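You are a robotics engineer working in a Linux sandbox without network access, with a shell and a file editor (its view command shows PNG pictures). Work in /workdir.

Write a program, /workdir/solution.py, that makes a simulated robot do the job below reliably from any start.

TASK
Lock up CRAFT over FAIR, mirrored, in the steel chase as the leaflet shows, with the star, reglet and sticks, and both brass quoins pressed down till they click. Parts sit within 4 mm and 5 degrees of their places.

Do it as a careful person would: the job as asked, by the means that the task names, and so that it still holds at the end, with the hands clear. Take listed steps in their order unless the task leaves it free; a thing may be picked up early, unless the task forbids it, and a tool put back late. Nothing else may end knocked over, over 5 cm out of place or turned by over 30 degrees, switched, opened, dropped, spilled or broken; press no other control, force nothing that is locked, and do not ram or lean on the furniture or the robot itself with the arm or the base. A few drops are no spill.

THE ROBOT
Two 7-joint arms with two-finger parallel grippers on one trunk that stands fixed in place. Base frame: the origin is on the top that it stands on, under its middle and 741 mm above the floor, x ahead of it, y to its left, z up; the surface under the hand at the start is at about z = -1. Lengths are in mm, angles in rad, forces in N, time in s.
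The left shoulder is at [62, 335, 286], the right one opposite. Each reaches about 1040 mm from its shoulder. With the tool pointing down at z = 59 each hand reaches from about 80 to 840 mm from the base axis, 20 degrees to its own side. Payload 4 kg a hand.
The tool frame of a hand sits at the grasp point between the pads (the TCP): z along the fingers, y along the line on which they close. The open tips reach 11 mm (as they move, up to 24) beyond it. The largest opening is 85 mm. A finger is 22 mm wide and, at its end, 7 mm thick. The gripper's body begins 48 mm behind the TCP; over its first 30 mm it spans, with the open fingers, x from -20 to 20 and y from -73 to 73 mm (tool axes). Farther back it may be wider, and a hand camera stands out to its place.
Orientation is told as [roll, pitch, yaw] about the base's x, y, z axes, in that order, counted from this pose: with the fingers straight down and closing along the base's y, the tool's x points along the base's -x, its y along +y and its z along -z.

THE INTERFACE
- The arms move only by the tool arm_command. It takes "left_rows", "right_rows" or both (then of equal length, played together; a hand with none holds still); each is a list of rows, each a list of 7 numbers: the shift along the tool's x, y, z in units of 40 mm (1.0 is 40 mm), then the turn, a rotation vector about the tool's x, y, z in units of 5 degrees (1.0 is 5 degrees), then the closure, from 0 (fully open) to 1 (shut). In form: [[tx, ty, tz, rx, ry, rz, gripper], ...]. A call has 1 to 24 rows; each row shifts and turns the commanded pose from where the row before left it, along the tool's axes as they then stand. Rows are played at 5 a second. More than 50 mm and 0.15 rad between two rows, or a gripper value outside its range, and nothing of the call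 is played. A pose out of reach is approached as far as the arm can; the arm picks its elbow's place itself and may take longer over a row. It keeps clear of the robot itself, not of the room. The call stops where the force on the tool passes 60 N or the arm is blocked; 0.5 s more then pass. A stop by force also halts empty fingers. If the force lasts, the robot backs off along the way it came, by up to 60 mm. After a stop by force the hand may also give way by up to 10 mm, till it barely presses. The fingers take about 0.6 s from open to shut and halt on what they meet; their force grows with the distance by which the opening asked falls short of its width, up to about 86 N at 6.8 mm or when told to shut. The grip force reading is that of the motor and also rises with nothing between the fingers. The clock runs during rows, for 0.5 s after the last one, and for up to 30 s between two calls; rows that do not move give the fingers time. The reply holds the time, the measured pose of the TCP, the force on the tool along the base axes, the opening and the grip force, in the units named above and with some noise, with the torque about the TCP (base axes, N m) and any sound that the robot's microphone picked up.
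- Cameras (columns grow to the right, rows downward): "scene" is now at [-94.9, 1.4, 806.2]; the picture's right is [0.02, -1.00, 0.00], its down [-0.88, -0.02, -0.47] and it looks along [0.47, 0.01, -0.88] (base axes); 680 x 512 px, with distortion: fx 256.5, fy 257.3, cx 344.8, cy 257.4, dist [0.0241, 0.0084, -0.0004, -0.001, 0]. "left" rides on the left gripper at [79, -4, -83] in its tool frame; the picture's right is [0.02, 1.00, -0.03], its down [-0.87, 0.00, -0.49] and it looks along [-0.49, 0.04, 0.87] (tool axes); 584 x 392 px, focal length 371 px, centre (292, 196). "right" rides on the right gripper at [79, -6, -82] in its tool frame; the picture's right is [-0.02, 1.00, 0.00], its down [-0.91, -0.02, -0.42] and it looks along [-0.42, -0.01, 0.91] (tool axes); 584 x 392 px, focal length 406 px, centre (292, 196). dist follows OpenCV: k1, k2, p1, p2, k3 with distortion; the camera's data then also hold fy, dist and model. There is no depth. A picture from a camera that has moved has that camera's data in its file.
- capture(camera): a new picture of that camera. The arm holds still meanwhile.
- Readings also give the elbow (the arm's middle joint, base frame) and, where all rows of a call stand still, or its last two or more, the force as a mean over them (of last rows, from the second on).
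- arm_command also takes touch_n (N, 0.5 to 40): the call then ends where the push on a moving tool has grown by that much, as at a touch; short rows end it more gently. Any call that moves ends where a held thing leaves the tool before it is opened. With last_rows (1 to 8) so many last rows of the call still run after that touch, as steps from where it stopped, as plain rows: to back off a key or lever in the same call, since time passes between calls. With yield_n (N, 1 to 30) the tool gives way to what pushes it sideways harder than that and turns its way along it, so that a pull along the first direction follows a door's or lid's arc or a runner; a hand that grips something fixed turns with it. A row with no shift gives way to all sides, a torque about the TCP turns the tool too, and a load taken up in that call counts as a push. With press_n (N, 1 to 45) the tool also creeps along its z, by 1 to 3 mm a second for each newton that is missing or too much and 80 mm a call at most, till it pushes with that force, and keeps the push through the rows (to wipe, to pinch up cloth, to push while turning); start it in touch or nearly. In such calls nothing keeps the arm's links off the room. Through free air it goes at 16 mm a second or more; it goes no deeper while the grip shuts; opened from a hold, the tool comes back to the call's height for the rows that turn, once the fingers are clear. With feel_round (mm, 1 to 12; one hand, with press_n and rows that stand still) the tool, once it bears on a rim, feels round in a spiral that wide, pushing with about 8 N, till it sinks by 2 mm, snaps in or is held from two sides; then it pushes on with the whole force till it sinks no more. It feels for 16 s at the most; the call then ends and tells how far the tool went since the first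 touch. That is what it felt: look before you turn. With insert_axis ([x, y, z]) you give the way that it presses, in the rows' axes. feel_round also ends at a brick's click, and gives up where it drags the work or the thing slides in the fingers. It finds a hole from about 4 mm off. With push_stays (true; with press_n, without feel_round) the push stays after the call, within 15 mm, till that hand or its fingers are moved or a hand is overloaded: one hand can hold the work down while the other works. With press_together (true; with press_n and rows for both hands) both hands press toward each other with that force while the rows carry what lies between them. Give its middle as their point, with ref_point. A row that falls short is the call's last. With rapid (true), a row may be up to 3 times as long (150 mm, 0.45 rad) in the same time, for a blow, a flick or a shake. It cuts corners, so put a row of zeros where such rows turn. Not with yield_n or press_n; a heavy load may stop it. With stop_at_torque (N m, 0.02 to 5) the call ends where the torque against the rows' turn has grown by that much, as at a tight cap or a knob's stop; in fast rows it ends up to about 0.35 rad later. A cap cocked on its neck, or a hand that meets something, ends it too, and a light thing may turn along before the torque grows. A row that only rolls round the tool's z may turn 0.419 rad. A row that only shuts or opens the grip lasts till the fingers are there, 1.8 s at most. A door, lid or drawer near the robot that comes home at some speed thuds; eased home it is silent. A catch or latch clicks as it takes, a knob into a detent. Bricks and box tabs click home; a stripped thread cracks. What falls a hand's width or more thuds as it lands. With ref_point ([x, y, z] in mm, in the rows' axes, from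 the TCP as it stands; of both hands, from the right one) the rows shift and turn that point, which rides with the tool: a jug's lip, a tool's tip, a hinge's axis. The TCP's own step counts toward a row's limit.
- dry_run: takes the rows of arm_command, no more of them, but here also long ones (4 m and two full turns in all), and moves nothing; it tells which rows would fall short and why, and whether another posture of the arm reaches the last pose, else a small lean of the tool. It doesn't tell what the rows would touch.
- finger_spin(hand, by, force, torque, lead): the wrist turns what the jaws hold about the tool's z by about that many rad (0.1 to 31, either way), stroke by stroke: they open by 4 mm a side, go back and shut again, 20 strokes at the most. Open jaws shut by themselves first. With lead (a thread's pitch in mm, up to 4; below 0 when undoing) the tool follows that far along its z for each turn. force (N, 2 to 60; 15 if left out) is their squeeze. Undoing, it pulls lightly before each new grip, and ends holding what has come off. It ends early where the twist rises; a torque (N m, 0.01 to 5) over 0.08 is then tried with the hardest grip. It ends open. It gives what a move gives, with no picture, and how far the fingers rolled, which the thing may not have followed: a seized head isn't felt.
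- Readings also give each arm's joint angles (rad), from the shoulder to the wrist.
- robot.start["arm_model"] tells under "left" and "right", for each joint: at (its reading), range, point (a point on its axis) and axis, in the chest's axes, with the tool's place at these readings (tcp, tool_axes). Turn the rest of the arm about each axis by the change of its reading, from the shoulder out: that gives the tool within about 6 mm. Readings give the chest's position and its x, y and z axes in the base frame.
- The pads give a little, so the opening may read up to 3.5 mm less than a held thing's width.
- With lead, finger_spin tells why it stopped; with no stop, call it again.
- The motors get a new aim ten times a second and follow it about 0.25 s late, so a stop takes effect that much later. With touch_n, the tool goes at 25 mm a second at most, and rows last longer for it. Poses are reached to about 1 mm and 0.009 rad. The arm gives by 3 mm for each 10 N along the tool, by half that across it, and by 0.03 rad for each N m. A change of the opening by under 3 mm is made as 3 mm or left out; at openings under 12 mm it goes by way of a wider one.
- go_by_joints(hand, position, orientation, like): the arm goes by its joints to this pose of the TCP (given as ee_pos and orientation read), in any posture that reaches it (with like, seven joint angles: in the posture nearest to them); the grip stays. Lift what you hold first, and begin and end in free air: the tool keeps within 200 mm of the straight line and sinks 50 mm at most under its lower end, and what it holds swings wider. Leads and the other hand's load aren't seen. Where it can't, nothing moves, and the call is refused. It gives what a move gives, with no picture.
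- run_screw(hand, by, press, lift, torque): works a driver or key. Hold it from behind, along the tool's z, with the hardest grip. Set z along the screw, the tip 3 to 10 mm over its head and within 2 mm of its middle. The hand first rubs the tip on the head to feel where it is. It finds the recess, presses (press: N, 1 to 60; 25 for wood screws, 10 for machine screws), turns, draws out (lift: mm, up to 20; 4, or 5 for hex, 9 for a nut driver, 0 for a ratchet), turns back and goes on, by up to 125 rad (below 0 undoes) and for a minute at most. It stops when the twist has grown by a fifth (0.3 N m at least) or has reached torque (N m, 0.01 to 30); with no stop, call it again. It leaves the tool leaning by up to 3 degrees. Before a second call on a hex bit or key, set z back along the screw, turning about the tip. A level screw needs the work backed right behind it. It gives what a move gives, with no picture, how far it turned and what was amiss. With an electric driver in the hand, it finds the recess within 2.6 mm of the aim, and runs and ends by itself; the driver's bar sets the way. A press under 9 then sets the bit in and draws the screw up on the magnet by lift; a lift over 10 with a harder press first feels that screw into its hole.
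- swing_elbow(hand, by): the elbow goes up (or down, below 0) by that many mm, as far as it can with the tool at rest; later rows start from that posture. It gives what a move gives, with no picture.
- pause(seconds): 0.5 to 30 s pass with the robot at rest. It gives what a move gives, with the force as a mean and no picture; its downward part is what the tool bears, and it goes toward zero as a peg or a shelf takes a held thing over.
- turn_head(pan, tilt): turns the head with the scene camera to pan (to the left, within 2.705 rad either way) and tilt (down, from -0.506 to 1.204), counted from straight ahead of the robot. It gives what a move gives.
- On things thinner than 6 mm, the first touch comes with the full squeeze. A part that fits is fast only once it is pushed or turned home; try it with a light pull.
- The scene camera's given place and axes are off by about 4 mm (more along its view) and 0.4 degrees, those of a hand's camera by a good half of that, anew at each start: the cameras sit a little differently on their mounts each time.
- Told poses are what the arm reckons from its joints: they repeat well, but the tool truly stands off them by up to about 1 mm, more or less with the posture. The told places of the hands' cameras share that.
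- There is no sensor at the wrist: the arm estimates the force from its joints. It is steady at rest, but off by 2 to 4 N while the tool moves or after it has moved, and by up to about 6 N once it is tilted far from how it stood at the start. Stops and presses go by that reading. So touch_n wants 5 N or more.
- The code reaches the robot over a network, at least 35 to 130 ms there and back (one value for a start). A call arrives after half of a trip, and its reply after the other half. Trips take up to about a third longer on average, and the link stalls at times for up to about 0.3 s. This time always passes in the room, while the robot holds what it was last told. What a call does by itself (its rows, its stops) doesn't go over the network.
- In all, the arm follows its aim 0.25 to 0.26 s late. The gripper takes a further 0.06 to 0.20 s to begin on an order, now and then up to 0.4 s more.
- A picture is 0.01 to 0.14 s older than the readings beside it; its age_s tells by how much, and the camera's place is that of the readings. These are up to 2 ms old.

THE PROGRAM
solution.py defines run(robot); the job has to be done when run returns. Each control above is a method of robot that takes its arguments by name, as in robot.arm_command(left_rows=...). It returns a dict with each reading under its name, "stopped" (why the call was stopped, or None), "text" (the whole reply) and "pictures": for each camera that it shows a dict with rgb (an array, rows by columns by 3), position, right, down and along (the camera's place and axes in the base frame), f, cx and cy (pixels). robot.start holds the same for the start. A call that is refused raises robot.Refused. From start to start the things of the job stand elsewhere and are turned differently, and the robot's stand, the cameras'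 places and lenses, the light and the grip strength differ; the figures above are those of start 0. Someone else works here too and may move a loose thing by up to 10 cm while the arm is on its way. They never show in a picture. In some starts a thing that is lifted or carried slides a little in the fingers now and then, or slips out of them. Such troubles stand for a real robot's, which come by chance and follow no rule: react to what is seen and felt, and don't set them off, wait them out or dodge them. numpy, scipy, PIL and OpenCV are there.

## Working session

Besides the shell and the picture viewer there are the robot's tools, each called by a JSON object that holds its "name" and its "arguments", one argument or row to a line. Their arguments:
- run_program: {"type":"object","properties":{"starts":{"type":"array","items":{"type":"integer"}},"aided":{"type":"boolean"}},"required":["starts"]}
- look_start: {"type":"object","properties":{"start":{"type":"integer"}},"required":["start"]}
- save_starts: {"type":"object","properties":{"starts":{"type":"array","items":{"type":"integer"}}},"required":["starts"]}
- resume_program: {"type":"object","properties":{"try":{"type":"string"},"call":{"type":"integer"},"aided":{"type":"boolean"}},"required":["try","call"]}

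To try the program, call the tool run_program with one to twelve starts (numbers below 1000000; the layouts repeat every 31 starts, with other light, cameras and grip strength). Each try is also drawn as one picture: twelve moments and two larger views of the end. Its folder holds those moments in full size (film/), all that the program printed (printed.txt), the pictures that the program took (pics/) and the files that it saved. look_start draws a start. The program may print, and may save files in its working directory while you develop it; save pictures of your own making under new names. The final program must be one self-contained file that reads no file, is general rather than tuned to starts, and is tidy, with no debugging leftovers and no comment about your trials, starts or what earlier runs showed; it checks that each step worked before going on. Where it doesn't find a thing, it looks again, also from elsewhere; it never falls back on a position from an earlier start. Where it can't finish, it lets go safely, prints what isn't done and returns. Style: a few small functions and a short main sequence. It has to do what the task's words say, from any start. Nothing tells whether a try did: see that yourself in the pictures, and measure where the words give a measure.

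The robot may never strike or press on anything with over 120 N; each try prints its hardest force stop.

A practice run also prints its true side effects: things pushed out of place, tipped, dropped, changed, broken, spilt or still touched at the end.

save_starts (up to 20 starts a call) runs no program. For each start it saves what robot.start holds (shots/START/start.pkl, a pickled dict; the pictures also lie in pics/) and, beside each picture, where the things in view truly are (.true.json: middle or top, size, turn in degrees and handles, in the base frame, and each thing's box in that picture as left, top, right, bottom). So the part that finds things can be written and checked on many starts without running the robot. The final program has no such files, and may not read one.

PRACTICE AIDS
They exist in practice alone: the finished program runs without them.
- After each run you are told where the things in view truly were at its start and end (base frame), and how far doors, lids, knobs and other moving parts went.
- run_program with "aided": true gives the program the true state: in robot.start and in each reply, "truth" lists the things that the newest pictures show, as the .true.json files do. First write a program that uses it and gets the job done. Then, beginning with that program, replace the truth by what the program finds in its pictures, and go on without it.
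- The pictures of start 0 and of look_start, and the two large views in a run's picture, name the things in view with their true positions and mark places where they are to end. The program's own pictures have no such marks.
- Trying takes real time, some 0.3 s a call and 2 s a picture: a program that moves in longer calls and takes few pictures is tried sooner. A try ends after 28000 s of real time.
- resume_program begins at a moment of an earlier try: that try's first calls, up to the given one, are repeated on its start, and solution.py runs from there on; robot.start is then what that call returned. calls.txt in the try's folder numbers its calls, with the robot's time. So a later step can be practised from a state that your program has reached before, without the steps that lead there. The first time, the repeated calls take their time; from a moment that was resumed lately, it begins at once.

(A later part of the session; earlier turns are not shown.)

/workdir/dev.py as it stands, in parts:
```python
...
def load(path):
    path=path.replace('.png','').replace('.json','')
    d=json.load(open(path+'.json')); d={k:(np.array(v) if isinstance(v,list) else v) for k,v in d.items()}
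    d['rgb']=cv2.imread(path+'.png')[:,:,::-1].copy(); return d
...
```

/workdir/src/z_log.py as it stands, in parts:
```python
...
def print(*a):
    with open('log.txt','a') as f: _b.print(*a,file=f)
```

```bash
cd /workdir && ls && ls src runs && cat src/a_head.py src/b_picture.py src/c_edges.py
```

```text
ba.py
ba2.py
dev.py
exp_base.py
explore_base.py
mont.py
pics
runs
shots
solution.py
src
start0
t_scene.py
tab.py
tmp
runs:
002_start1
004_start0
005_start0
006_start0
007_start10
007_start4
008_start16
008_start2
008_start20
008_start28
008_start5
008_start7

src:
a_head.py
b_picture.py
c_edges.py
e_hand.py
f_plan.py
g_tmp.py
z_log.py
"""Locks up CRAFT over FAIR, mirrored, in the steel chase.

Lengths are in mm and angles in degrees. A pose is [x, y, z, yaw, roll, pitch], a frame is its
4 x 4 matrix. The forme's frame lies on the table under the inner corner at the head and left
of the chase, with x along the lines of type and y toward the head. Sizes of the chase and the
parts are nominal and go with one scale, which is measured.
"""
import itertools
from dataclasses import dataclass
from functools import cached_property, lru_cache

import cv2
import numpy as np
from scipy.ndimage import map_coordinates
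from scipy.optimize import least_squares
from scipy.spatial.transform import Rotation

FLOOR, WALL = 4, 19
WELL = [(0, 0), (159.6, 0), (159.6, -20.8), (172.8, -20.8), (172.8, -68.8), (159.6, -68.8),
        (159.6, -104), (110.8, -104), (110.8, -117.2), (34.4, -117.2), (34.4, -104), (0, -104)]
RIM = [(-15, 15), (184, 15), (184, -128.4), (-15, -128.4)]
FLANGE = [(-22.7, 22.7), (191.7, 22.7), (191.7, -136.1), (-22.7, -136.1)]
MIDDLE = np.array([84.5, -56.7, 0])

# The leaflet's sheet, and its drawings and titles as (x, y, width, height, darkness).
SHEET, SHEET_SLOPE = (447, 320), 60
PRINT = [(-145, 200, 112, 72, .55), (-2, 200, 112, 72, .3), (141, 200, 112, 72, .35),
         (-145, 59, 112, 72, .35), (-2, 73, 112, 72, .7), (141, 66, 130, 96, .7),
         (-98, 301, 228, 20, .45), (140, 136, 134, 14, .45)]

SHOULDER = {"left": np.array([60., 330, 286]), "right": np.array([60., -330, 286])}
UPPER_ARM, FOREARM, WRIST = 421, 314, 310
DOWN = np.diag([-1., 1, -1, 1])


class Trouble(Exception):
    """A step did not work; it may work after a fresh look."""


# ---------------------------------------------------------------- geometry

def frame(pose):
    """The frames of one or more poses; missing angles are zero."""
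    pose = np.asarray(pose, float)
    pose = np.concatenate([pose, np.zeros(pose.shape[:-1] + (6 - pose.shape[-1],))], -1)
    out = np.tile(np.eye(4), pose.shape[:-1] + (1, 1))
    out[..., :3, :3] = Rotation.from_euler("ZXY", pose[..., 3:], degrees=True).as_matrix()
    out[..., :3, 3] = pose[..., :3]
    return out


def pose_of(at):
    return np.r_[at[:3, 3], Rotation.from_matrix(at[:3, :3]).as_euler("ZXY", degrees=True)]


def carry(at, points):
    """Points given in one or more frames, told in the outer frame."""
    points = np.asarray(points, float)
    origin = at[..., None, :3, 3] if points.ndim > 1 else at[..., :3, 3]
    return points @ np.swapaxes(at[..., :3, :3], -1, -2) + origin


def raised(pose, by):
    return pose + np.array([0, 0, by, 0, 0, 0])


def length(vectors):
    return np.linalg.norm(vectors, axis=-1)


def heading(vectors):
    return np.degrees(np.arctan2(vectors[..., 1], vectors[..., 0]))


def wrap(angle, period=360):
    return (angle + period / 2) % period - period / 2


def grid(*axes):
    return np.stack(np.meshgrid(*axes, indexing="ij"), -1).reshape(-1, len(axes)).astype(float)


def climb(score, guesses, steps, halvings=4):
    """Pattern search from the best of the guesses; score rates many rows at once."""
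    guesses = np.atleast_2d(guesses)
    values = score(guesses)
    best, value = guesses[values.argmax()], values.max()
    moves = grid(*[(0, -step, step) if step else (0,) for step in steps])
    for _ in range(60):
        values = score(best + moves)
        if values.max() > value + 1e-9:
            best, value = best + moves[values.argmax()], values.max()
        elif halvings:
            moves, halvings = moves / 2, halvings - 1
        else:
            break
    return best, value


# ---------------------------------------------------------------- pictures

class Picture:
    """A picture with its camera's frame and lens; hidden marks what the fingers cover."""

    def __init__(self, data):
        self.data, self.rgb = data, np.asarray(data["rgb"], np.float32)
        self.camera = np.eye(4)
        self.camera[:3] = np.transpose([data[k] for k in ("right", "down", "along", "position")])
        self.grey = np.log(self.rgb.mean(2) + 20)
        self.hidden = np.zeros(self.grey.shape, np.uint8)

    def project(self, points, camera=None):
        camera, lens = self.camera if camera is None else camera, self.data
        local = (points - camera[:3, 3]) @ camera[:3, :3]
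        depth = np.maximum(local[..., 2], 1)
        x, y = local[..., 0] / depth, local[..., 1] / depth
        if "dist" in lens:
            k1, k2, p1, p2, k3 = lens["dist"]
            r = x * x + y * y
            x, y = (x * k + 2 * p1 * x * y + p2 * (r + 2 * x * x),
                    y * k + 2 * p2 * x * y + p1 * (r + 2 * y * y))
        return np.stack([lens["f"] * x + lens["cx"],
                         lens.get("fy", lens["f"]) * y + lens["cy"]], -1)

    def ground(self, pixels, z):
        """Where the rays through pixels of a hand camera meet the height z."""
        flat = (np.asarray(pixels) - [self.data["cx"], self.data["cy"]]) / self.data["f"]
        rays = flat @ self.camera[:3, :2].T + self.camera[:3, 2]
        return self.camera[:3, 3] + rays * (z - self.camera[2, 3]) / np.minimum(rays[..., 2:], -.01)

    def shows(self, points):
        return sample(1 - self.hidden, self.project(points), 0) > 0

    def paint(self, image, points, value=1, border=1):
        """Fills the outline of the points in an image of this picture's size."""
        hull = cv2.convexHull(np.clip(self.project(points), -5000, 5000).round().astype(np.int32))
        cv2.fillConvexPoly(image, hull, value)
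        cv2.polylines(image, [hull], True, value, border)


def sample(image, pixels, order=1):
    return map_coordinates(image, [pixels[..., 1], pixels[..., 0]], order=order)


def match_pattern(picture, points, darkness, guesses, steps):
    """The [x, y, z, yaw, scale] at which a pattern of light and dark fits best, and how well."""
    grey = cv2.GaussianBlur(picture.grey, (0, 0), 1.2)
    pattern = (darkness.mean() - darkness) / darkness.std()

    def score(rows):
        pixels = picture.project(carry(frame(rows[:, :4]), points * rows[:, 4, None, None]))
        seen = sample(grey, np.clip(pixels, 0, np.array(grey.shape[::-1]) - 1))
        return (seen * pattern).mean(1) / (seen.std(1) + .05)

    return climb(score, guesses, steps)


def spot_chase(picture, guesses, spacing):
    """The chase as a dark oblong on the light table; the guesses are for its middle."""
    points = grid(np.arange(-126, 127, spacing), np.arange(-98, 99, spacing), [FLOOR])
    dark = (np.abs(points[:, :2]) < (109, 81)).all(1).astype(float)
    return match_pattern(picture, points, dark, guesses, (8, 8, 0, 4, .03))


def spot_leaflet(picture, chase):
    """The leaflet, which faces one of the long sides of the chase."""
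    flat = grid(np.arange(-216, 217, 12), np.arange(4, 317, 12), [0])
    dark = sum(shade * np.clip((np.array([w, h]) / 2 - np.abs(flat[:, :2] - (x, y))) / 12 + .5,
                               0, 1).prod(1) for x, y, w, h, shade in PRINT)
    guesses = [[*carry(frame([*chase[:3], yaw]), [x, y, 0]), yaw + turn, .93]
               for yaw in (chase[3], chase[3] + 180)
               for x, y, turn in grid(range(-140, 141, 20), range(110, 291, 20), range(-24, 25, 8))]
    return match_pattern(picture, carry(frame([0, 0, 0, 0, SHEET_SLOPE]), flat), dark, guesses,
                         (8, 8, 0, 3, .03))


def find_edges(picture, camera, edges, reach):
    """For short edges in space: which are seen, a pixel on each as seen, and their normals."""
    along = np.linspace(.15, .85, 9)[:, None]
    pixels = picture.project(edges[:, :1] + along * (edges[:, 1:] - edges[:, :1]), camera)
    normals = (pixels[:, -1] - pixels[:, 0])[:, ::-1] * (-1, 1)
    normals /= length(normals)[:, None] + 1e-9
    offsets = np.arange(-reach - 1, reach + 1.01, .125)
    across = pixels[:, :, None] + offsets[:, None] * normals[:, None, None]
    profile = sample(cv2.GaussianBlur(picture.grey, (0, 0), .7), across).mean(1)
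    contrast = np.abs(profile[:, 16:] - profile[:, :-16])
    seen = (contrast.max(1) > .06) & sample(1 - picture.hidden, across, 0).all((1, 2))
    found = pixels[:, 4] + offsets[contrast.argmax(1) + 8, None] * normals
    return seen, found[seen], normals[seen]


def chase_edges(eye):
    """Pieces of those edges of the chase that stand out alone as seen from the eye."""
    edges = []
    for outline, z, usable in ((WELL, WALL, lambda slant: not 0 < slant < .25),
                               (WELL, FLOOR, lambda slant: slant > .45),
                               (RIM, WALL, lambda slant: slant > .55 or slant < -.25),
                               (FLANGE, FLOOR, lambda slant: 0 < slant < .4)):
        corners = np.c_[outline, np.full(len(outline), z)]
        for a, b in zip(corners, np.roll(corners, -1, 0)):
            inward = np.cross(b - a, [0, 0, 1]) / length(b - a)
            if usable((eye - a) @ inward / (eye[2] - z)):
                points = np.linspace(a, b, int(length(b - a) / 13) + 1)
                edges += zip(points[:-1], points[1:])
    return np.array(edges)


def fit_chase(pictures, guess, spread, reaches):
    """Fits the forme's [x, y, yaw, scale] and the six errors of the camera's mount to the edges
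    in the pictures. Gives these and the share of the edges that agree."""
    def in_view(values, picture, edges):
        at = frame([values[0], values[1], 0, values[2]])
        return picture.camera @ frame(values[4:]), carry(at, edges * values[3])

    def errors(change):
        misses = []
        for picture, model, (seen, pixels, normals) in zip(pictures, models, found):
            camera, middles = in_view(guess + change * spread, picture, model[seen].mean(1))
            misses.append(((picture.project(middles, camera) - pixels) * normals).sum(1))
        return np.concatenate(misses)

    to_forme = np.linalg.inv(frame([guess[0], guess[1], 0, guess[2]]))
    models = [chase_edges(carry(to_forme, p.camera[:3, 3]) / guess[3]) for p in pictures]
    change = np.zeros(len(guess))
    for reach in reaches:
        found = [find_edges(p, *in_view(guess + change * spread, p, model), reach)
                 for p, model in zip(pictures, models)]
        change = least_squares(lambda c: np.r_[errors(c), np.tile(c / 10, 50)], change,
                               loss="cauchy", f_scale=reach / 5).x
    return guess + change * spread, np.sum(np.abs(errors(change)) < 1) / (len(errors(change)) + 5)
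```

```bash
cd /workdir && cat src/e_hand.py src/f_plan.py src/g_tmp.py src/z_log.py dev.py mont.py
```

```text
# ---------------------------------------------------------------- hands

def tip(opening):
    """How far the fingertips reach beyond the TCP."""
    return np.sqrt(57.5 ** 2 - (opening / 2 - 5.5) ** 2) - 33


def finger_balls(opening):
    """The finger on the +y side as balls (x, y, z, radius) in the hand's frame."""
    y, z = opening / 2, -tip(opening)
    return np.array([(x, y + 3.5, z + 3.5, 3.5) for x in (-8, -3, 3, 8)]
                    + [(x, y + 6.5, z + up, 6.5) for x in (-5, 5) for up in (13, 23, 33)]
                    + [(0, y + 18, z + 55, 18), (0, 50, 68, 22)])


def hand_balls(opening):
    body = [(0, 0, z, 43) for z in range(120, 330, 40)] + [(0, 0, 75, 28), (42, 0, 95, 18)]
    camera = [(-83, 0, 98, 23), (-62, -28, 148, 25), (-62, 28, 148, 25)]
    return np.vstack([finger_balls(opening), finger_balls(opening) * (1, -1, 1, 1), body, camera])


def divide(poses, step=40, turn=8):
    """Poses along the straight legs through the given ones, without the first."""
    legs = []
    for a, b in zip(poses[:-1], poses[1:]):
        count = max(1, length(b[:3] - a[:3]) / step, np.abs(b[3:] - a[3:]).sum() / turn)
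        legs.append(np.linspace(a, b, int(np.ceil(count)) + 1)[1:])
    return np.vstack(legs)


class Hand:
    """One arm. In the hand's frame the fingers point to -z and close along y, and the camera
    is on the -x side. Told heights are shifted so that the table is at z = 0."""

    def __init__(self, robot, name):
        self.robot, self.name, self.reply = robot, name, robot.start
        self.shoulder, self.side = SHOULDER[name], np.sign(SHOULDER[name][1])
        self.shift, self.mount_error = np.zeros(3), np.eye(4)
        self.opening, self.aim = 85, self.unwound(self.measured())
        self.mount = np.linalg.inv(frame(self.aim)) @ Picture(robot.start["pictures"][name]).camera
        self.home = self.unwound(np.array([330, 540 * self.side, 340, 180 + 38 * self.side, 0, 0]))

    def reading(self, what):
        return np.array(self.reply[f"{self.name}_{what}"])

    def measured(self):
        turn = Rotation.from_euler("xyz", self.reading("orientation"))
        return np.r_[self.reading("ee_pos") + self.shift, turn.as_euler("ZXY", degrees=True)]

    def wrist(self, poses):
        """The wrist's place, counted from the shoulder."""
        return carry(frame(poses), [0, 0, WRIST]) - self.shoulder

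    def twist(self, poses):
        """The hand's turn against the arm; the last joint allows nearly 0 to 360."""
        return poses[..., 3] - heading(self.wrist(poses))

    def unwound(self, poses):
        poses = np.array(poses, float)
        poses[..., 3] -= self.twist(poses) // 360 * 360
        return poses

    def rows(self, path):
        frames = frame([self.aim, *path]) @ DOWN
        steps = np.linalg.inv(frames[:-1]) @ frames[1:]
        turns = Rotation.from_matrix(steps[:, :3, :3]).as_rotvec(degrees=True)
        closure = np.full(len(steps), 1 - self.opening / 85)
        return {f"{self.name}_rows": np.c_[steps[:, :3, 3] / 40, turns / 5, closure].tolist()}

    def trust_reading(self, share):
        """Draws the pose that is believed to be commanded toward the measured one."""
        miss = self.measured() - self.aim
        self.aim = self.aim + share * np.r_[miss[:3], wrap(miss[3:])]

    def move(self, *poses, step=40, **options):
        """Goes through the poses; tells whether it arrived without a stop."""
        path = np.vstack([divide([self.aim, *poses], step), poses[-1]])
        for first in range(0, len(path), 24):
            self.reply = self.robot.arm_command(**self.rows(path[first:first + 24]), **options)
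            self.aim = path[first:first + 24][-1]
            if self.reply["stopped"] or "out of reach" in self.reply["text"]:
                self.trust_reading(1)
                return False
        return True

    def follow(self, path):
        if not self.move(*path):
            raise Trouble(f"the {self.name} hand stopped on its way: {self.reply['stopped']}")
        self.trust_reading(.3)

    def can_follow(self, path):
        try:
            return "fall short" not in self.robot.dry_run(**self.rows(path))["text"]
        except self.robot.Refused:
            return False

    def set_opening(self, opening):
        self.opening = float(np.clip(opening, 0, 85))
        self.move(self.aim)

    def capture(self):
        picture = Picture(self.robot.capture(camera=self.name)["pictures"][self.name])
        picture.camera = frame(self.shift) @ picture.camera @ self.mount_error
        picture.hand, gap = frame(self.measured()), self.reading("finger_gap")
        y, z = gap / 2, -tip(gap)
        pad = [(y, z), (y + 7, z), (y + 14, z + 7), (y + 14, z + 45), (y, z + 45)]
        links = [(y, z + 40), (y + 34, z + 38), (70, 62), (10, 62)]
        for side, (outline, half) in itertools.product((-1, 1), ((pad, 11), (links, 17))):
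            corners = [(x, side * y, z) for y, z in outline for x in (-half, half)]
            picture.paint(picture.hidden, carry(picture.hand, corners), border=7)
        return picture


# ---------------------------------------------------------------- planning

def solid(at, low, high, margin):
    """An obstacle: a box in a frame, grown by a margin."""
    low, high = np.array(low, float), np.array(high, float)
    return np.linalg.inv(at @ frame((low + high) / 2)), (high - low) / 2, margin


ROBOT = [solid(frame([60, 330, 0]), (0, 0, 0), (0, 0, 400), 56),
         solid(frame([60, -330, 0]), (0, 0, 0), (0, 0, 400), 56),
         solid(frame([10, 0, 0, 0, 0, -8]), (0, 0, 0), (0, 0, 850), 32),
         solid(np.eye(4), (-130, -20, 0), (60, 20, 100), 15),
         solid(np.eye(4), (-20, -20, 0), (20, 20, 30), 35)]
TABLE = solid(np.eye(4), (-2000, -2000, -100), (2000, 2000, 0), 0)


def distance(points, solids):
    nearest = np.full(points.shape[:-1], 1000.)
    for inverse, half, margin in solids:
        beyond = np.abs(points @ inverse[:3, :3].T + inverse[:3, 3]) - half
        inside = np.minimum(beyond.max(-1), 0)
        nearest = np.minimum(nearest, length(np.maximum(beyond, 0)) + inside - margin)
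    return nearest


def room(hand, poses, balls, solids):
    """The clearance of hand and forearm at each pose; negative also where it is out of reach."""
    frames, wrist = frame(poses), hand.wrist(poses)
    reach, bearing = length(wrist), np.radians(heading(wrist))
    bend = np.arccos(np.clip((reach ** 2 + FOREARM ** 2 - UPPER_ARM ** 2) / (2 * reach * FOREARM),
                             -1, 1))
    slope = np.arcsin(wrist[:, 2] / reach) - bend
    forearm = np.c_[np.cos(slope) * np.cos(bearing), np.cos(slope) * np.sin(bearing), np.sin(slope)]
    arm = hand.shoulder + wrist[:, None] - forearm[:, None] * np.array([[60], [120], [180]])
    clear = np.minimum((distance(carry(frames, balls[:, :3]), solids) - balls[:, 3]).min(1),
                       distance(arm, solids).min(1) - 50)
    possible = ((252 < reach) & (reach < 726) & (np.abs(hand.twist(poses) - 180) < 168)
                & ((forearm * frames[:, :3, 2]).sum(1) < .37))
    return np.where(possible, clear, -100)


def route(hand, start, goal, balls, solids):
    """A clear path that swings round the arm's base, by a detour if need be, or None."""
    def polar(pose):
        arm, bearing = pose[:2] - hand.shoulder[:2], heading(hand.wrist(pose))
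        return np.r_[length(arm), 8 * (bearing + wrap(heading(arm) - bearing)), pose[2:]]

    a, b, dice = polar(start), polar(goal), np.random.default_rng(0)
    tight = min(0, room(hand, start[None], balls, solids)[0])
    for spread in np.linspace(0, 1, 150):
        detour = [a + share * (b - a) + dice.uniform((-200, -300, 0, -90, 0, -40),
                                                     (200, 300, 250, 90, 0, 40)) * spread
                  for share in (np.sort(dice.random(2)) if spread else ())]
        path = divide([a, *detour, b], 30)
        angle = np.radians(path[:, 1] / 8)
        path[:, :2] = hand.shoulder[:2] + path[:, :1] * np.c_[np.cos(angle), np.sin(angle)]
        needed = np.where(np.arange(len(path)) < 3, tight, 0)
        if (room(hand, path, balls, solids) >= needed).all():
            return path
    return None


def coarse(path, count=7):
    """A few poses of a path, enough for a dry run."""
    return path[::-1][::int(np.ceil(len(path) / count))][::-1]


def effort(hand, poses):
    """A cost that favours an easy posture near the present one."""
    return (np.abs(hand.twist(poses) - 180) / 150 + np.abs(poses[:, 3] - hand.aim[3]) / 400
            + np.abs(length(hand.wrist(poses)) - 450) / 250 + np.abs(poses[:, 5]) / 40
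            + length(poses[:, :3] - hand.aim[:3]) / 600)


class Bench:
    def __init__(self, robot):
        self.robot = robot
        self.hands = [Hand(robot, name) for name in SHOULDER]
        self.fixed, self.things = [TABLE, *ROBOT], []

    def solids(self):
        return self.fixed

    def park(self, hand):
        if length(hand.aim - hand.home) > 10:
            path = route(hand, hand.aim, hand.home, hand_balls(hand.opening), self.solids())
            hand.follow(path)

    def reach(self, hand, pose):
        path = route(hand, hand.aim, pose, hand_balls(85), self.solids())
        if path is None: print('no route',hand.name,pose.round()); return False
        for other in self.hands:
            if other is not hand: self.park(other)
        if not hand.can_follow(coarse(path)):
            print('dry fail',hand.name,hand.aim.round(),pose.round(),hand.twist(pose).round(),hand.robot.dry_run(**hand.rows(coarse(path)))['text'][-230:]); return False
        hand.opening=85
        hand.follow(path)
        return True

    def look(self, point, away, hands=None, twists=None, slant_weight=1):
        options = []
        for hand in hands or self.hands:
            poses = grid([0], [0], [0], range(0, 360, 20), [0], (-20, 0, 12, 24, 45, 60))
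            poses[:, :3] = point - carry(frame(poses), carry(hand.mount, [0, -.08 * away, away]))
            poses = hand.unwound(poses)
            eyes = carry(frame(poses), hand.mount[:3, 3])
            sight = point + (eyes - point)[:, None] * np.linspace(.15, .9, 12)[:, None]
            good = (room(hand, poses, hand_balls(85), self.solids()) > 15) & (distance(sight, self.fixed).min(1) > 5)
            cost = effort(hand, poses) + slant_weight*np.degrees(np.arccos((eyes - point)[:, 2] / length(eyes - point))) / 12
            if twists is not None: cost += np.abs(hand.twist(poses)-twists)/10
            options += [(c, hand, pose) for c, pose in zip(cost[good], poses[good])]
        for _, hand, pose in sorted(options, key=lambda option: option[0])[:12]:
            if self.reach(hand, pose):
                print('look',hand.name,np.round(point),pose.round(),hand.twist(pose).round(),(hand.measured()-pose).round(1)[:3],hand.reading('joint angles').round(1))
                return hand.capture()
        print('no view',point)

def straighten(hand):
    hand.move(np.r_[hand.aim[:2], 400, hand.aim[3:]])
    goal=np.r_[hand.home[:2],400,hand.home[3:]]
    hand.move(np.r_[400,380*hand.side, 400, hand.aim[3:]])
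    print(hand.reading('joint angles'))
    a=hand.robot.start['arm_model'][hand.name]['axis'][0][2]
    hand.reply=hand.robot.go_by_joints(hand=hand.name,position=(goal[:3]-hand.shift).tolist(),orientation=[0,0,float(np.radians(wrap(goal[3])))],like=[float(.66*hand.side*a),.15,0,1.45,0,1.55,0])
    hand.aim=hand.unwound(hand.measured())
    print(a,hand.reading('joint angles'),hand.reply['stopped'],hand.aim.round(1))
    hand.follow([hand.home])

def run(robot):
    import pickle
    b=Bench(robot)
    for h in b.hands: h.move(np.r_[h.aim[:2], 400, h.aim[3:]])
    for h in b.hands: straighten(h)
    p=Picture(robot.capture(camera='scene')['pictures']['scene'])
    c,v=spot_chase(p,grid(range(150,701,25),range(-400,401,25),[-4],range(0,180,15),[1.06]),14)
    c,v=spot_chase(p,c,3.5)
    l,w=spot_leaflet(p,c); print(c,v,l,w)
    k=l[4]
    b.fixed.append(solid(frame([l[0],l[1],0,l[3],SHEET_SLOPE]),(-SHEET[0]/2*k,0,-190),(SHEET[0]/2*k,SHEET[1]*k,0),15))
    c[2]=0; c[3]=l[3]+wrap(c[3]-l[3],180); out={'leaf':l}
    for h in b.hands:
        pose=h.unwound([c[0],c[1],70,heading(c[:2]-h.shoulder[:2])+180,0,0]); pose[3]+=wrap(c[3]-pose[3],90)
        b.reach(h,pose); h.opening=14; h.move(raised(pose,-25))
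        h.move(raised(pose,-58),step=1.5,touch_n=5)
        h.shift[2]=FLOOR*c[4]+tip(14)-h.measured()[2]; h.aim[2]+=h.shift[2]; print('shift',h.shift,h.reading('wrist_force'))
        h.move(raised(pose,30))
        pics=[b.look(c[:3],270,[h],t,.3) for t in (50,135,225,310)]
        c2,v=spot_chase(pics[1],c,3.5)
        o=carry(frame(c2[:4]),-MIDDLE*c2[4])
        x,share=fit_chase(pics,np.r_[o[:2],c2[3:],np.zeros(6)],np.array([10,10,5,.05,2,2,2,.3,.3,.3]),(10,7,4,3,2,2))
        print('chase',c2.round(2),v,'fit',x.round(3),share)
        h.mount_error=frame(x[4:]); out[h.name]=(h.shift,x)
    pickle.dump(out,open('cal.pkl','wb'))
    F=frame(c[:4])
    for u,v in [(0,100),(0,-200),(300,-200),(300,100),(480,0),(-300,100),(-300,-200),(-480,0)]:
        b.look(carry(F,[u,v,0]),400)


import builtins as _b
np.set_printoptions(suppress=True, precision=2, linewidth=200)
def print(*a):
    with open('log.txt','a') as f: _b.print(*a,file=f)
import numpy as np, cv2, json, pickle, glob
from mont import mont
def load(path):
    path=path.replace('.png','').replace('.json','')
    d=json.load(open(path+'.json')); d={k:(np.array(v) if isinstance(v,list) else v) for k,v in d.items()}
    d['rgb']=cv2.imread(path+'.png')[:,:,::-1].copy(); return d
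def proj(p,X):
    X=np.asarray(X,float)-p['position']; z=X@p['along']; x=X@p['right']/z; y=X@p['down']/z
    if 'dist' in p:
        k1,k2,p1,p2,k3=p['dist']; r=x*x+y*y; k=1+k1*r+k2*r*r+k3*r**3
        x,y=x*k+2*p1*x*y+p2*(r+2*x*x),y*k+p1*(r+2*y*y)+2*p2*x*y
    return np.stack([p['f']*x+p['cx'],p.get('fy',p['f'])*y+p['cy']],-1)
def top(p,c,size,res,z,yaw=0):
    "x up, y left"
    h,w=int(size[0]/res),int(size[1]/res)
    i,j=np.mgrid[:h,:w]; a=-(i-(h-1)/2)*res; b=-(j-(w-1)/2)*res
    cs,sn=np.cos(yaw),np.sin(yaw)
    X=np.stack([c[0]+cs*a-sn*b,c[1]+sn*a+cs*b,np.full(a.shape,z)],-1)
    uv=proj(p,X).astype(np.float32)
    return cv2.remap(p['rgb'],uv[...,0],uv[...,1],cv2.INTER_CUBIC)
def start(s): return pickle.load(open(f'/workdir/shots/{s}/start.pkl','rb'))
def truth(s):
    out=[]
    for c in('scene','left','right'):
        for t in json.load(open(f'/workdir/shots/{s}/pics/000_{c}.true.json'))['things']:
            if not any(o['name']==t['name'] and o['centre']==t['centre'] for o in out): out.append(t)
    return out
def plane(p,o,a,b,ra,rb,res,gain=1,step=20):
    A=np.arange(ra[0],ra[1],res); B=np.arange(rb[1],rb[0],-res)
    X=np.array(o)+A[None,:,None]*np.array(a)+B[:,None,None]*np.array(b)
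    uv=proj(p,X).astype(np.float32); im=cv2.remap(p['rgb'],uv[...,0],uv[...,1],cv2.INTER_CUBIC)
    im=np.clip(im*float(gain),0,255).astype(np.uint8)[:,:,::-1].copy(); ov=im.copy()
    for k in range(-1000,1001,step):
        c=int(round((k-ra[0])/res)); r=int(round((rb[1]-k)/res))
        cv2.line(ov,(c,0),(c,9999),(255,255,0)); cv2.line(ov,(0,r),(9999,r),(255,255,0))
    im=cv2.addWeighted(im,.75,ov,.25,0)
    for k in range(-1000,1001,step*2):
        c=int(round((k-ra[0])/res)); r=int(round((rb[1]-k)/res))
        cv2.putText(im,str(k),(c-8,10),0,.35,(255,0,255)); cv2.putText(im,str(k),(0,r+3),0,.35,(255,0,255))
    return im
import sys,cv2,numpy as np
def mont(files,out,cols,scale=1.0,crop=None,labels=None):
    ims=[]
    for i,f in enumerate(files):
        im=cv2.imread(f) if isinstance(f,str) else f
        if crop: im=im[crop[1]:crop[3],crop[0]:crop[2]]
        im=cv2.resize(im,None,fx=scale,fy=scale,interpolation=cv2.INTER_CUBIC if scale>1 else cv2.INTER_AREA).copy()
        lab=labels[i] if labels else (f[-40:] if isinstance(f,str) else str(i))
        cv2.putText(im,lab,(3,12),0,0.4,(0,255,0),1)
        ims.append(im)
    h=max(i.shape[0] for i in ims); w=max(i.shape[1] for i in ims)
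    rows=(len(ims)+cols-1)//cols
    M=np.zeros((rows*h,cols*w,3),np.uint8)
    for i,im in enumerate(ims):
        M[i//cols*h:i//cols*h+im.shape[0],i%cols*w:i%cols*w+im.shape[1]]=im
    cv2.imwrite(out,M)
if __name__=='__main__':
    mont(sys.argv[4:],sys.argv[1],int(sys.argv[2]),float(sys.argv[3]))
```

```bash
cd /workdir && for d in runs/008_*; do echo $d; grep -v '^look' $d/log.txt | cut -c1-200; ls $d/pics | grep png | wc -l; done; ls runs/008_start5 runs/008_start5/pics | head -60; python3 -c "
import json
print(json.dumps(json.load(open('shots/0/pics/000_scene.true.json')))[:3500])"
```

```text
runs/008_start16
[ 0.21  0.06  0.39  1.5  -0.02  1.58 -2.96]
-1.0 [-0.63  0.07  0.04  1.49 -0.01  1.58  0.  ] None [330.  540.3 399.8 218.2   0.1  -0.1]
[-1.14  0.22 -1.23  1.46  0.21  1.61  3.06]
1.0 [-0.73  0.07 -0.07  1.49  0.    1.59 -0.  ] None [ 330.2 -539.8  400.6  142.    -0.1   -0.1]
[262.   -29.    -4.    94.5    0.95] 0.7424617283937855 [432.34  34.71  -4.   270.56   0.9 ] 0.7428682385147701
shift [0.   0.   6.86] [-1.6  1.4  0.8]
chase [271.5  -27.5    0.   273.75   0.94] 0.7021418201891276 fit [317.57  56.8  273.47   0.96   1.6   -0.19   0.12   0.08   0.16   0.25] 0.9458483754512635
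shift [0.   0.   7.26] [1.5 0.8 2.1]
chase [270.5  -21.     0.   273.75   0.97] 0.5650311136987928 fit [317.27  57.27 273.77   0.97   1.01   2.11  -0.11  -0.08   0.2    0.31] 0.8586956521739131
20
runs/008_start2
[-1.13  0.22 -1.23  1.46  0.21  1.61  3.06]
-1.0 [-0.66  0.07  0.    1.49  0.    1.58  0.  ] None [329.6 540.2 399.6 217.7  -0.2   0. ]
[ 0.93  0.1   1.23  1.51 -0.1   1.59 -2.85]
1.0 [-0.61  0.07  0.06  1.49 -0.01  1.59  0.  ] None [ 330.  -539.4  399.9  141.8   -0.1   -0.2]
[ 339.   -166.     -4.     96.75    1.11] 0.7865680696677939 [ 550.69 -122.96   -4.    275.44    0.96] 0.7295950538120946
shift [0.   0.   3.74] [0.3 0.1 0.5]
chase [ 340.   -173.5     0.    276.25    1.11] 0.6419018987504637 fit [390.84 -72.42 276.41   1.14   0.39  -0.47  -0.09   0.05   0.04   0.39] 0.8627450980392157
shift [0.   0.   2.84] [ 0.  -1.1  0.2]
chase [ 338.5  -173.      0.    276.25    1.11] 0.7143775114094789 fit [391.19 -73.7  276.35   1.12   0.92   0.62   0.12  -0.03   0.04  -0.  ] 0.9285714285714286
20
runs/008_start20
[-1.14  0.22 -1.23  1.46  0.21  1.6   3.06]
-1.0 [-0.69  0.07 -0.03  1.49  0.    1.58 -0.01] None [329.9 540.  400.1 218.1  -0.1   0. ]
[-1.15  0.6  -1.81  1.47  0.6   1.79  2.57]
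1.0 [-0.74  0.07 -0.08  1.49  0.01  1.59 -0.01] None [ 330.4 -539.7  400.2  142.1    0.    -0.2]
[ 298.5  -116.5    -4.     84.5     1.09] 0.7919571673338213 [ 505.03 -135.13   -4.    263.56    0.91] 0.7328541320079385
shift [0.   0.   9.03] [-0.5  0.4  3.4]
chase [ 293.5  -112.5     0.    264.25    1.07] 0.6717254903181475 fit [365.33 -31.8  264.03   1.1   -1.02  -1.44   0.18   0.08   0.12   0.09] 0.9011406844106464
shift [0.   0.   9.23] [ 0.3  0.1 -0.5]
chase [ 294.5  -116.      0.    264.      1.09] 0.6146307547965616 fit [365.22 -32.51 264.13   1.1    0.01   1.61   0.11  -0.07   0.09   0.07] 0.8347826086956521
20
runs/008_start28
[-1.15  0.22 -1.24  1.46  0.21  1.6   3.06]
-1.0 [-0.72  0.07 -0.06  1.49  0.    1.59 -0.  ] None [329.9 539.9 399.7 218.    0.   -0.2]
[-1.14  0.22 -1.24  1.46  0.21  1.61  3.06]
1.0 [-0.76  0.07 -0.1   1.49  0.    1.58  0.  ] None [ 329.4 -540.   399.9  142.1   -0.3    0. ]
[327.    28.    -4.    93.5    0.99] 0.5648063257538796 [ 103.75 -105.32   -4.    111.19    0.91] 0.28454693633064826
shift [0.   0.   4.14] [-0.8  0.8 -0.2]
chase [332.    45.5    0.    93.25   0.99] 0.48664453145494907 fit [280.03 -47.06  93.14   1.01  -0.63  -0.85   0.09  -0.02   0.19  -0.04] 0.5829145728643216
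shift [0.   0.   4.64] [0.2 1.  1.7]
chase [333.5   54.     0.    88.     1.09] 0.4826305381478601 fit [278.68 -45.55  93.28   1.02   0.6   -1.35  -0.58   0.04  -0.01   0.01] 0.6483516483516484
20
runs/008_start5
[-1.14  0.23 -1.24  1.46  0.21  1.6   3.06]
-1.0 [-0.7   0.07 -0.03  1.49  0.    1.59 -0.  ] None [330.  539.8 399.6 218.1   0.1  -0.3]
[-1.14  0.22 -1.24  1.46  0.21  1.6   3.06]
1.0 [-0.64  0.07  0.02  1.49  0.    1.59  0.  ] None [ 330.3 -539.8  400.4  142.     0.1   -0.1]
[332.    48.    -4.    93.75   1.09] 0.8019194050086285 [527.55  55.23  -4.   273.94   1.  ] 0.693642370043931
shift [0.   0.   5.65] [-1.1  0.4  1.3]
chase [329.    42.     0.   273.5    1.08] 0.6517779782240298 fit [385.64 136.45 273.81   1.12   0.03   0.48   0.32  -0.03   0.09  -0.02] 0.8008658008658008
shift [0.   0.   5.85] [0.5 1.5 0.7]
chase [329.    43.5    0.   273.5    1.06] 0.6639639043993936 fit [385.43 134.08 273.95   1.09  -0.11   0.34   0.31  -0.14   0.27   0.22] 0.8106060606060606
20
runs/008_start7
[-1.14  0.22 -1.23  1.46  0.21  1.61  3.06]
-1.0 [-0.65  0.07  0.01  1.49  0.    1.58  0.  ] None [330.4 540.1 399.3 217.7  -0.2  -0.1]
[-1.22  0.35 -1.5   1.46  0.34  1.64  2.9 ]
1.0 [-0.76  0.07 -0.1   1.49  0.01  1.58 -0.01] None [ 330.6 -540.   399.8  142.     0.    -0.1]
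[215.    35.5   -4.    94.5    0.95] 0.835385111544347 [424.35  50.48  -4.   273.19   0.88] 0.7467463724787073
shift [0.   0.   4.86] [-1.4  0.8  0.8]
chase [224.    42.5    0.   274.25   0.95] 0.8452559785128034 fit [271.17 126.6  274.03   0.97   0.19  -2.1    0.12   0.15  -0.05   0.23] 0.9783393501805054
shift [0.   0.   4.76] [-0.9 -0.3  0.2]
chase [222.5   41.5    0.   273.75   0.97] 0.7559772158831614 fit [272.29 126.97 273.82   0.98   0.53   1.98   0.28   0.06   0.04  -0.01] 0.9764705882352941
20
runs/008_start5:
cal.pkl
calls.txt
film
film.png
log.txt
pics
printed.txt
solution.py

runs/008_start5/pics:
000_left.json
000_left.png
000_right.json
000_right.png
000_scene.json
000_scene.png
014_scene.json
014_scene.png
025_left.json
025_left.png
029_left.json
029_left.png
032_left.json
032_left.png
036_left.json
036_left.png
051_right.json
051_right.png
054_right.json
054_right.png
058_right.json
058_right.png
061_right.json
061_right.png
065_right.json
065_right.png
068_right.json
068_right.png
072_right.json
072_right.png
075_right.json
075_right.png
078_right.json
078_right.png
083_left.json
083_left.png
086_left.json
086_left.png
090_left.json
090_left.png
{"time_s": 0.0, "things": [{"name": "letter c type block", "centre": [299.0, -204.0, 10.0], "size": [28.0, 40.0, 22.0], "yaw": 114.0, "tilt": 0, "foot_top_z": [-1.0, 21.0], "box": [398, 261, 412, 275]}, {"name": "letter r type block", "centre": [405.0, 383.0, 10.0], "size": [31.0, 40.0, 22.0], "yaw": 50.0, "tilt": 0, "foot_top_z": [-1.0, 21.0], "box": [233, 231, 249, 245]}, {"name": "letter a type block", "centre": [174.0, -251.0, 10.0], "size": [33.0, 40.0, 22.0], "yaw": -5.0, "tilt": 0, "foot_top_z": [-1.0, 21.0], "box": [416, 297, 430, 310]}, {"name": "letter f type block", "centre": [331.0, -304.0, 10.0], "size":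 [25.0, 40.0, 22.0], "yaw": 42.0, "tilt": 0, "foot_top_z": [-1.0, 21.0], "box": [426, 254, 440, 268]}, {"name": "letter t type block", "centre": [340.0, 287.0, 10.0], "size": [27.0, 40.0, 22.0], "yaw": 140.0, "tilt": 0, "foot_top_z": [-1.0, 21.0], "box": [258, 248, 272, 261]}, {"name": "letter f type block", "centre": [261.0, 349.0, 10.0], "size": [25.0, 40.0, 22.0], "yaw": -54.0, "tilt": 0, "foot_top_z": [-1.0, 21.0], "box": [236, 267, 249, 282]}, {"name": "letter a type block", "centre": [146.0, 157.0, 10.0], "size": [33.0, 40.0, 22.0], "yaw": -76.0, "tilt": 0, "foot_top_z": [-1.0, 21.0], "box": [288, 300, 302, 317]}, {"name": "letter i type block", "centre": [431.0, -419.0, 10.0], "size": [15.0, 40.0, 22.0], "yaw": 150.0, "tilt": 0, "foot_top_z": [-1.0, 21.0], "box": [454, 232, 468, 242]}, {"name": "letter r type block", "centre": [218.0, 251.0, 10.0], "size": [31.0, 40.0, 22.0], "yaw": 94.0, "tilt": 0, "foot_top_z": [-1.0, 21.0], "box": [263, 280, 275, 293]}, {"name": "star type block", "centre": [351.0, -399.0, 10.0], "size": [40.0, 40.0, 22.0], "yaw": 4.0, "tilt": 0, "foot_top_z": [-1.0, 21.0], "box": [451, 250, 467, 263]}, {"name": "thin red reglet", "centre": [500.0, 324.0, 6.0], "size": [146.0, 8.0, 15.0], "yaw": -122.0, "tilt": 0, "foot_top_z": [-1.0, 14.0], "box": [247, 208, 278, 228]}, {"name": "short spacing stick", "centre": [395.0, 129.0, 6.0], "size": [90.0, 12.0, 15.0], "yaw": 4.0, "tilt": 0, "foot_top_z": [-1.0, 14.0], "box": [309, 231, 314, 254]}, {"name": "long spacing stick", "centre": [457.0, 37.0, 6.0], "size": [158.0, 12.0, 15.0], "yaw": -115.0, "tilt": 0, "foot_top_z": [-1.0, 14.0], "box": [317, 219, 356, 239]}, {"name": "short quoin", "centre": [147.0, -135.0, 6.0], "size": [15.0, 48.0, 21.0], "yaw": -164.0, "tilt": 90, "foot_top_z": [-1.0, 14.0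], "box": [379, 307, 396, 316]}, {"name": "long quoin", "centre": [558.0, -349.0, 6.0], "size": [76.0, 15.0, 21.0], "yaw": 159.0, "tilt": 90, "foot_top_z": [-1.0, 14.0], "box": [432, 201, 442, 218]}, {"name": "letter s type block", "centre": [423.0, -340.0, 20.0], "size": [32.0, 43.0, 23.0], "yaw": -69.0, "tilt": 90, "foot_top_z": [-1.0, 42.0], "box": [433, 230, 447, 242]}]}
```

```bash
cd /workdir && ls runs/005_start0/pics runs/004_start0/pics runs/006_start0/pics| grep -v json | tr '\n' ' '; python3 mont.py tmp/m.png 3 0.8 $(ls runs/008_start5/pics/*.png | tail -9)
```

```text
runs/004_start0/pics: 000_left.png 000_right.png 000_scene.png 005_left.png 007_left.png 009_left.png 012_left.png 014_left.png 016_left.png 020_left.png 022_left.png 025_right.png 027_right.png 029_right.png  runs/005_start0/pics: 000_left.png 000_right.png 000_scene.png 005_right.png 007_right.png 010_right.png 012_right.png 014_right.png 017_right.png 019_right.png 021_right.png 025_right.png 028_right.png 032_right.png 037_right.png 039_right.png 044_right.png 048_right.png 053_right.png 056_right.png 058_right.png 059_left.png 061_right.png 062_left.png 064_right.png 065_left.png 070_right.png  runs/006_start0/pics: 000_left.png 000_right.png 000_scene.png 041_right.png 047_right.png 051_right.png 056_right.png 058_right.png 062_right.png 068_right.png 073_right.png 080_right.png 
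```

View /workdir/tmp/m.png

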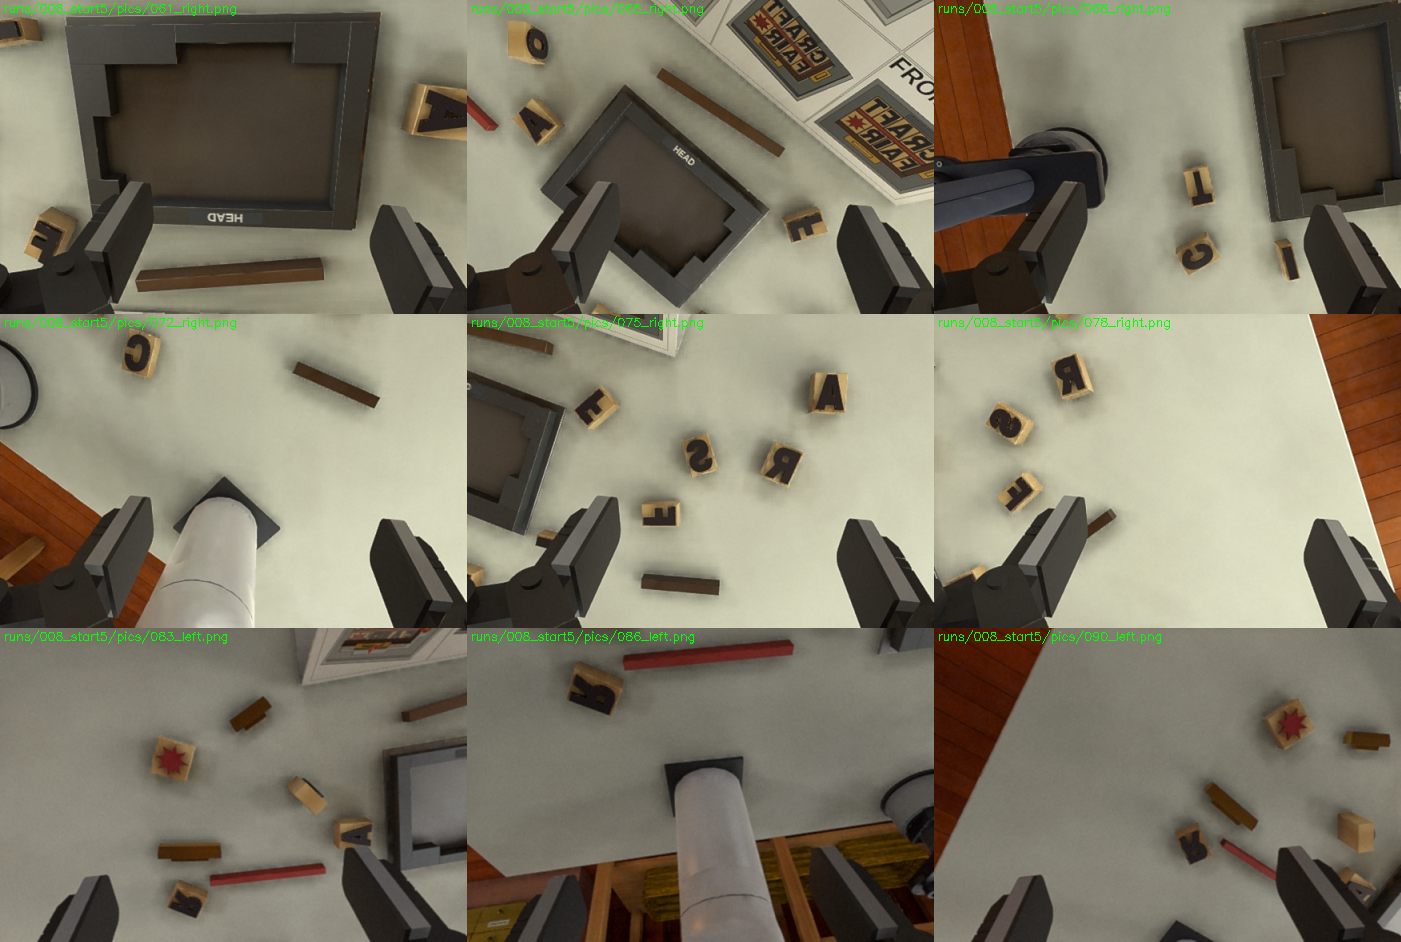

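```bash
cd /workdir && python3 mont.py tmp/m.png 3 0.7 $(ls runs/008_start28/pics/*scene.png | tail -1) $(ls runs/008_start28/pics/*.png | tail -11)
```

```text
(no output)
```

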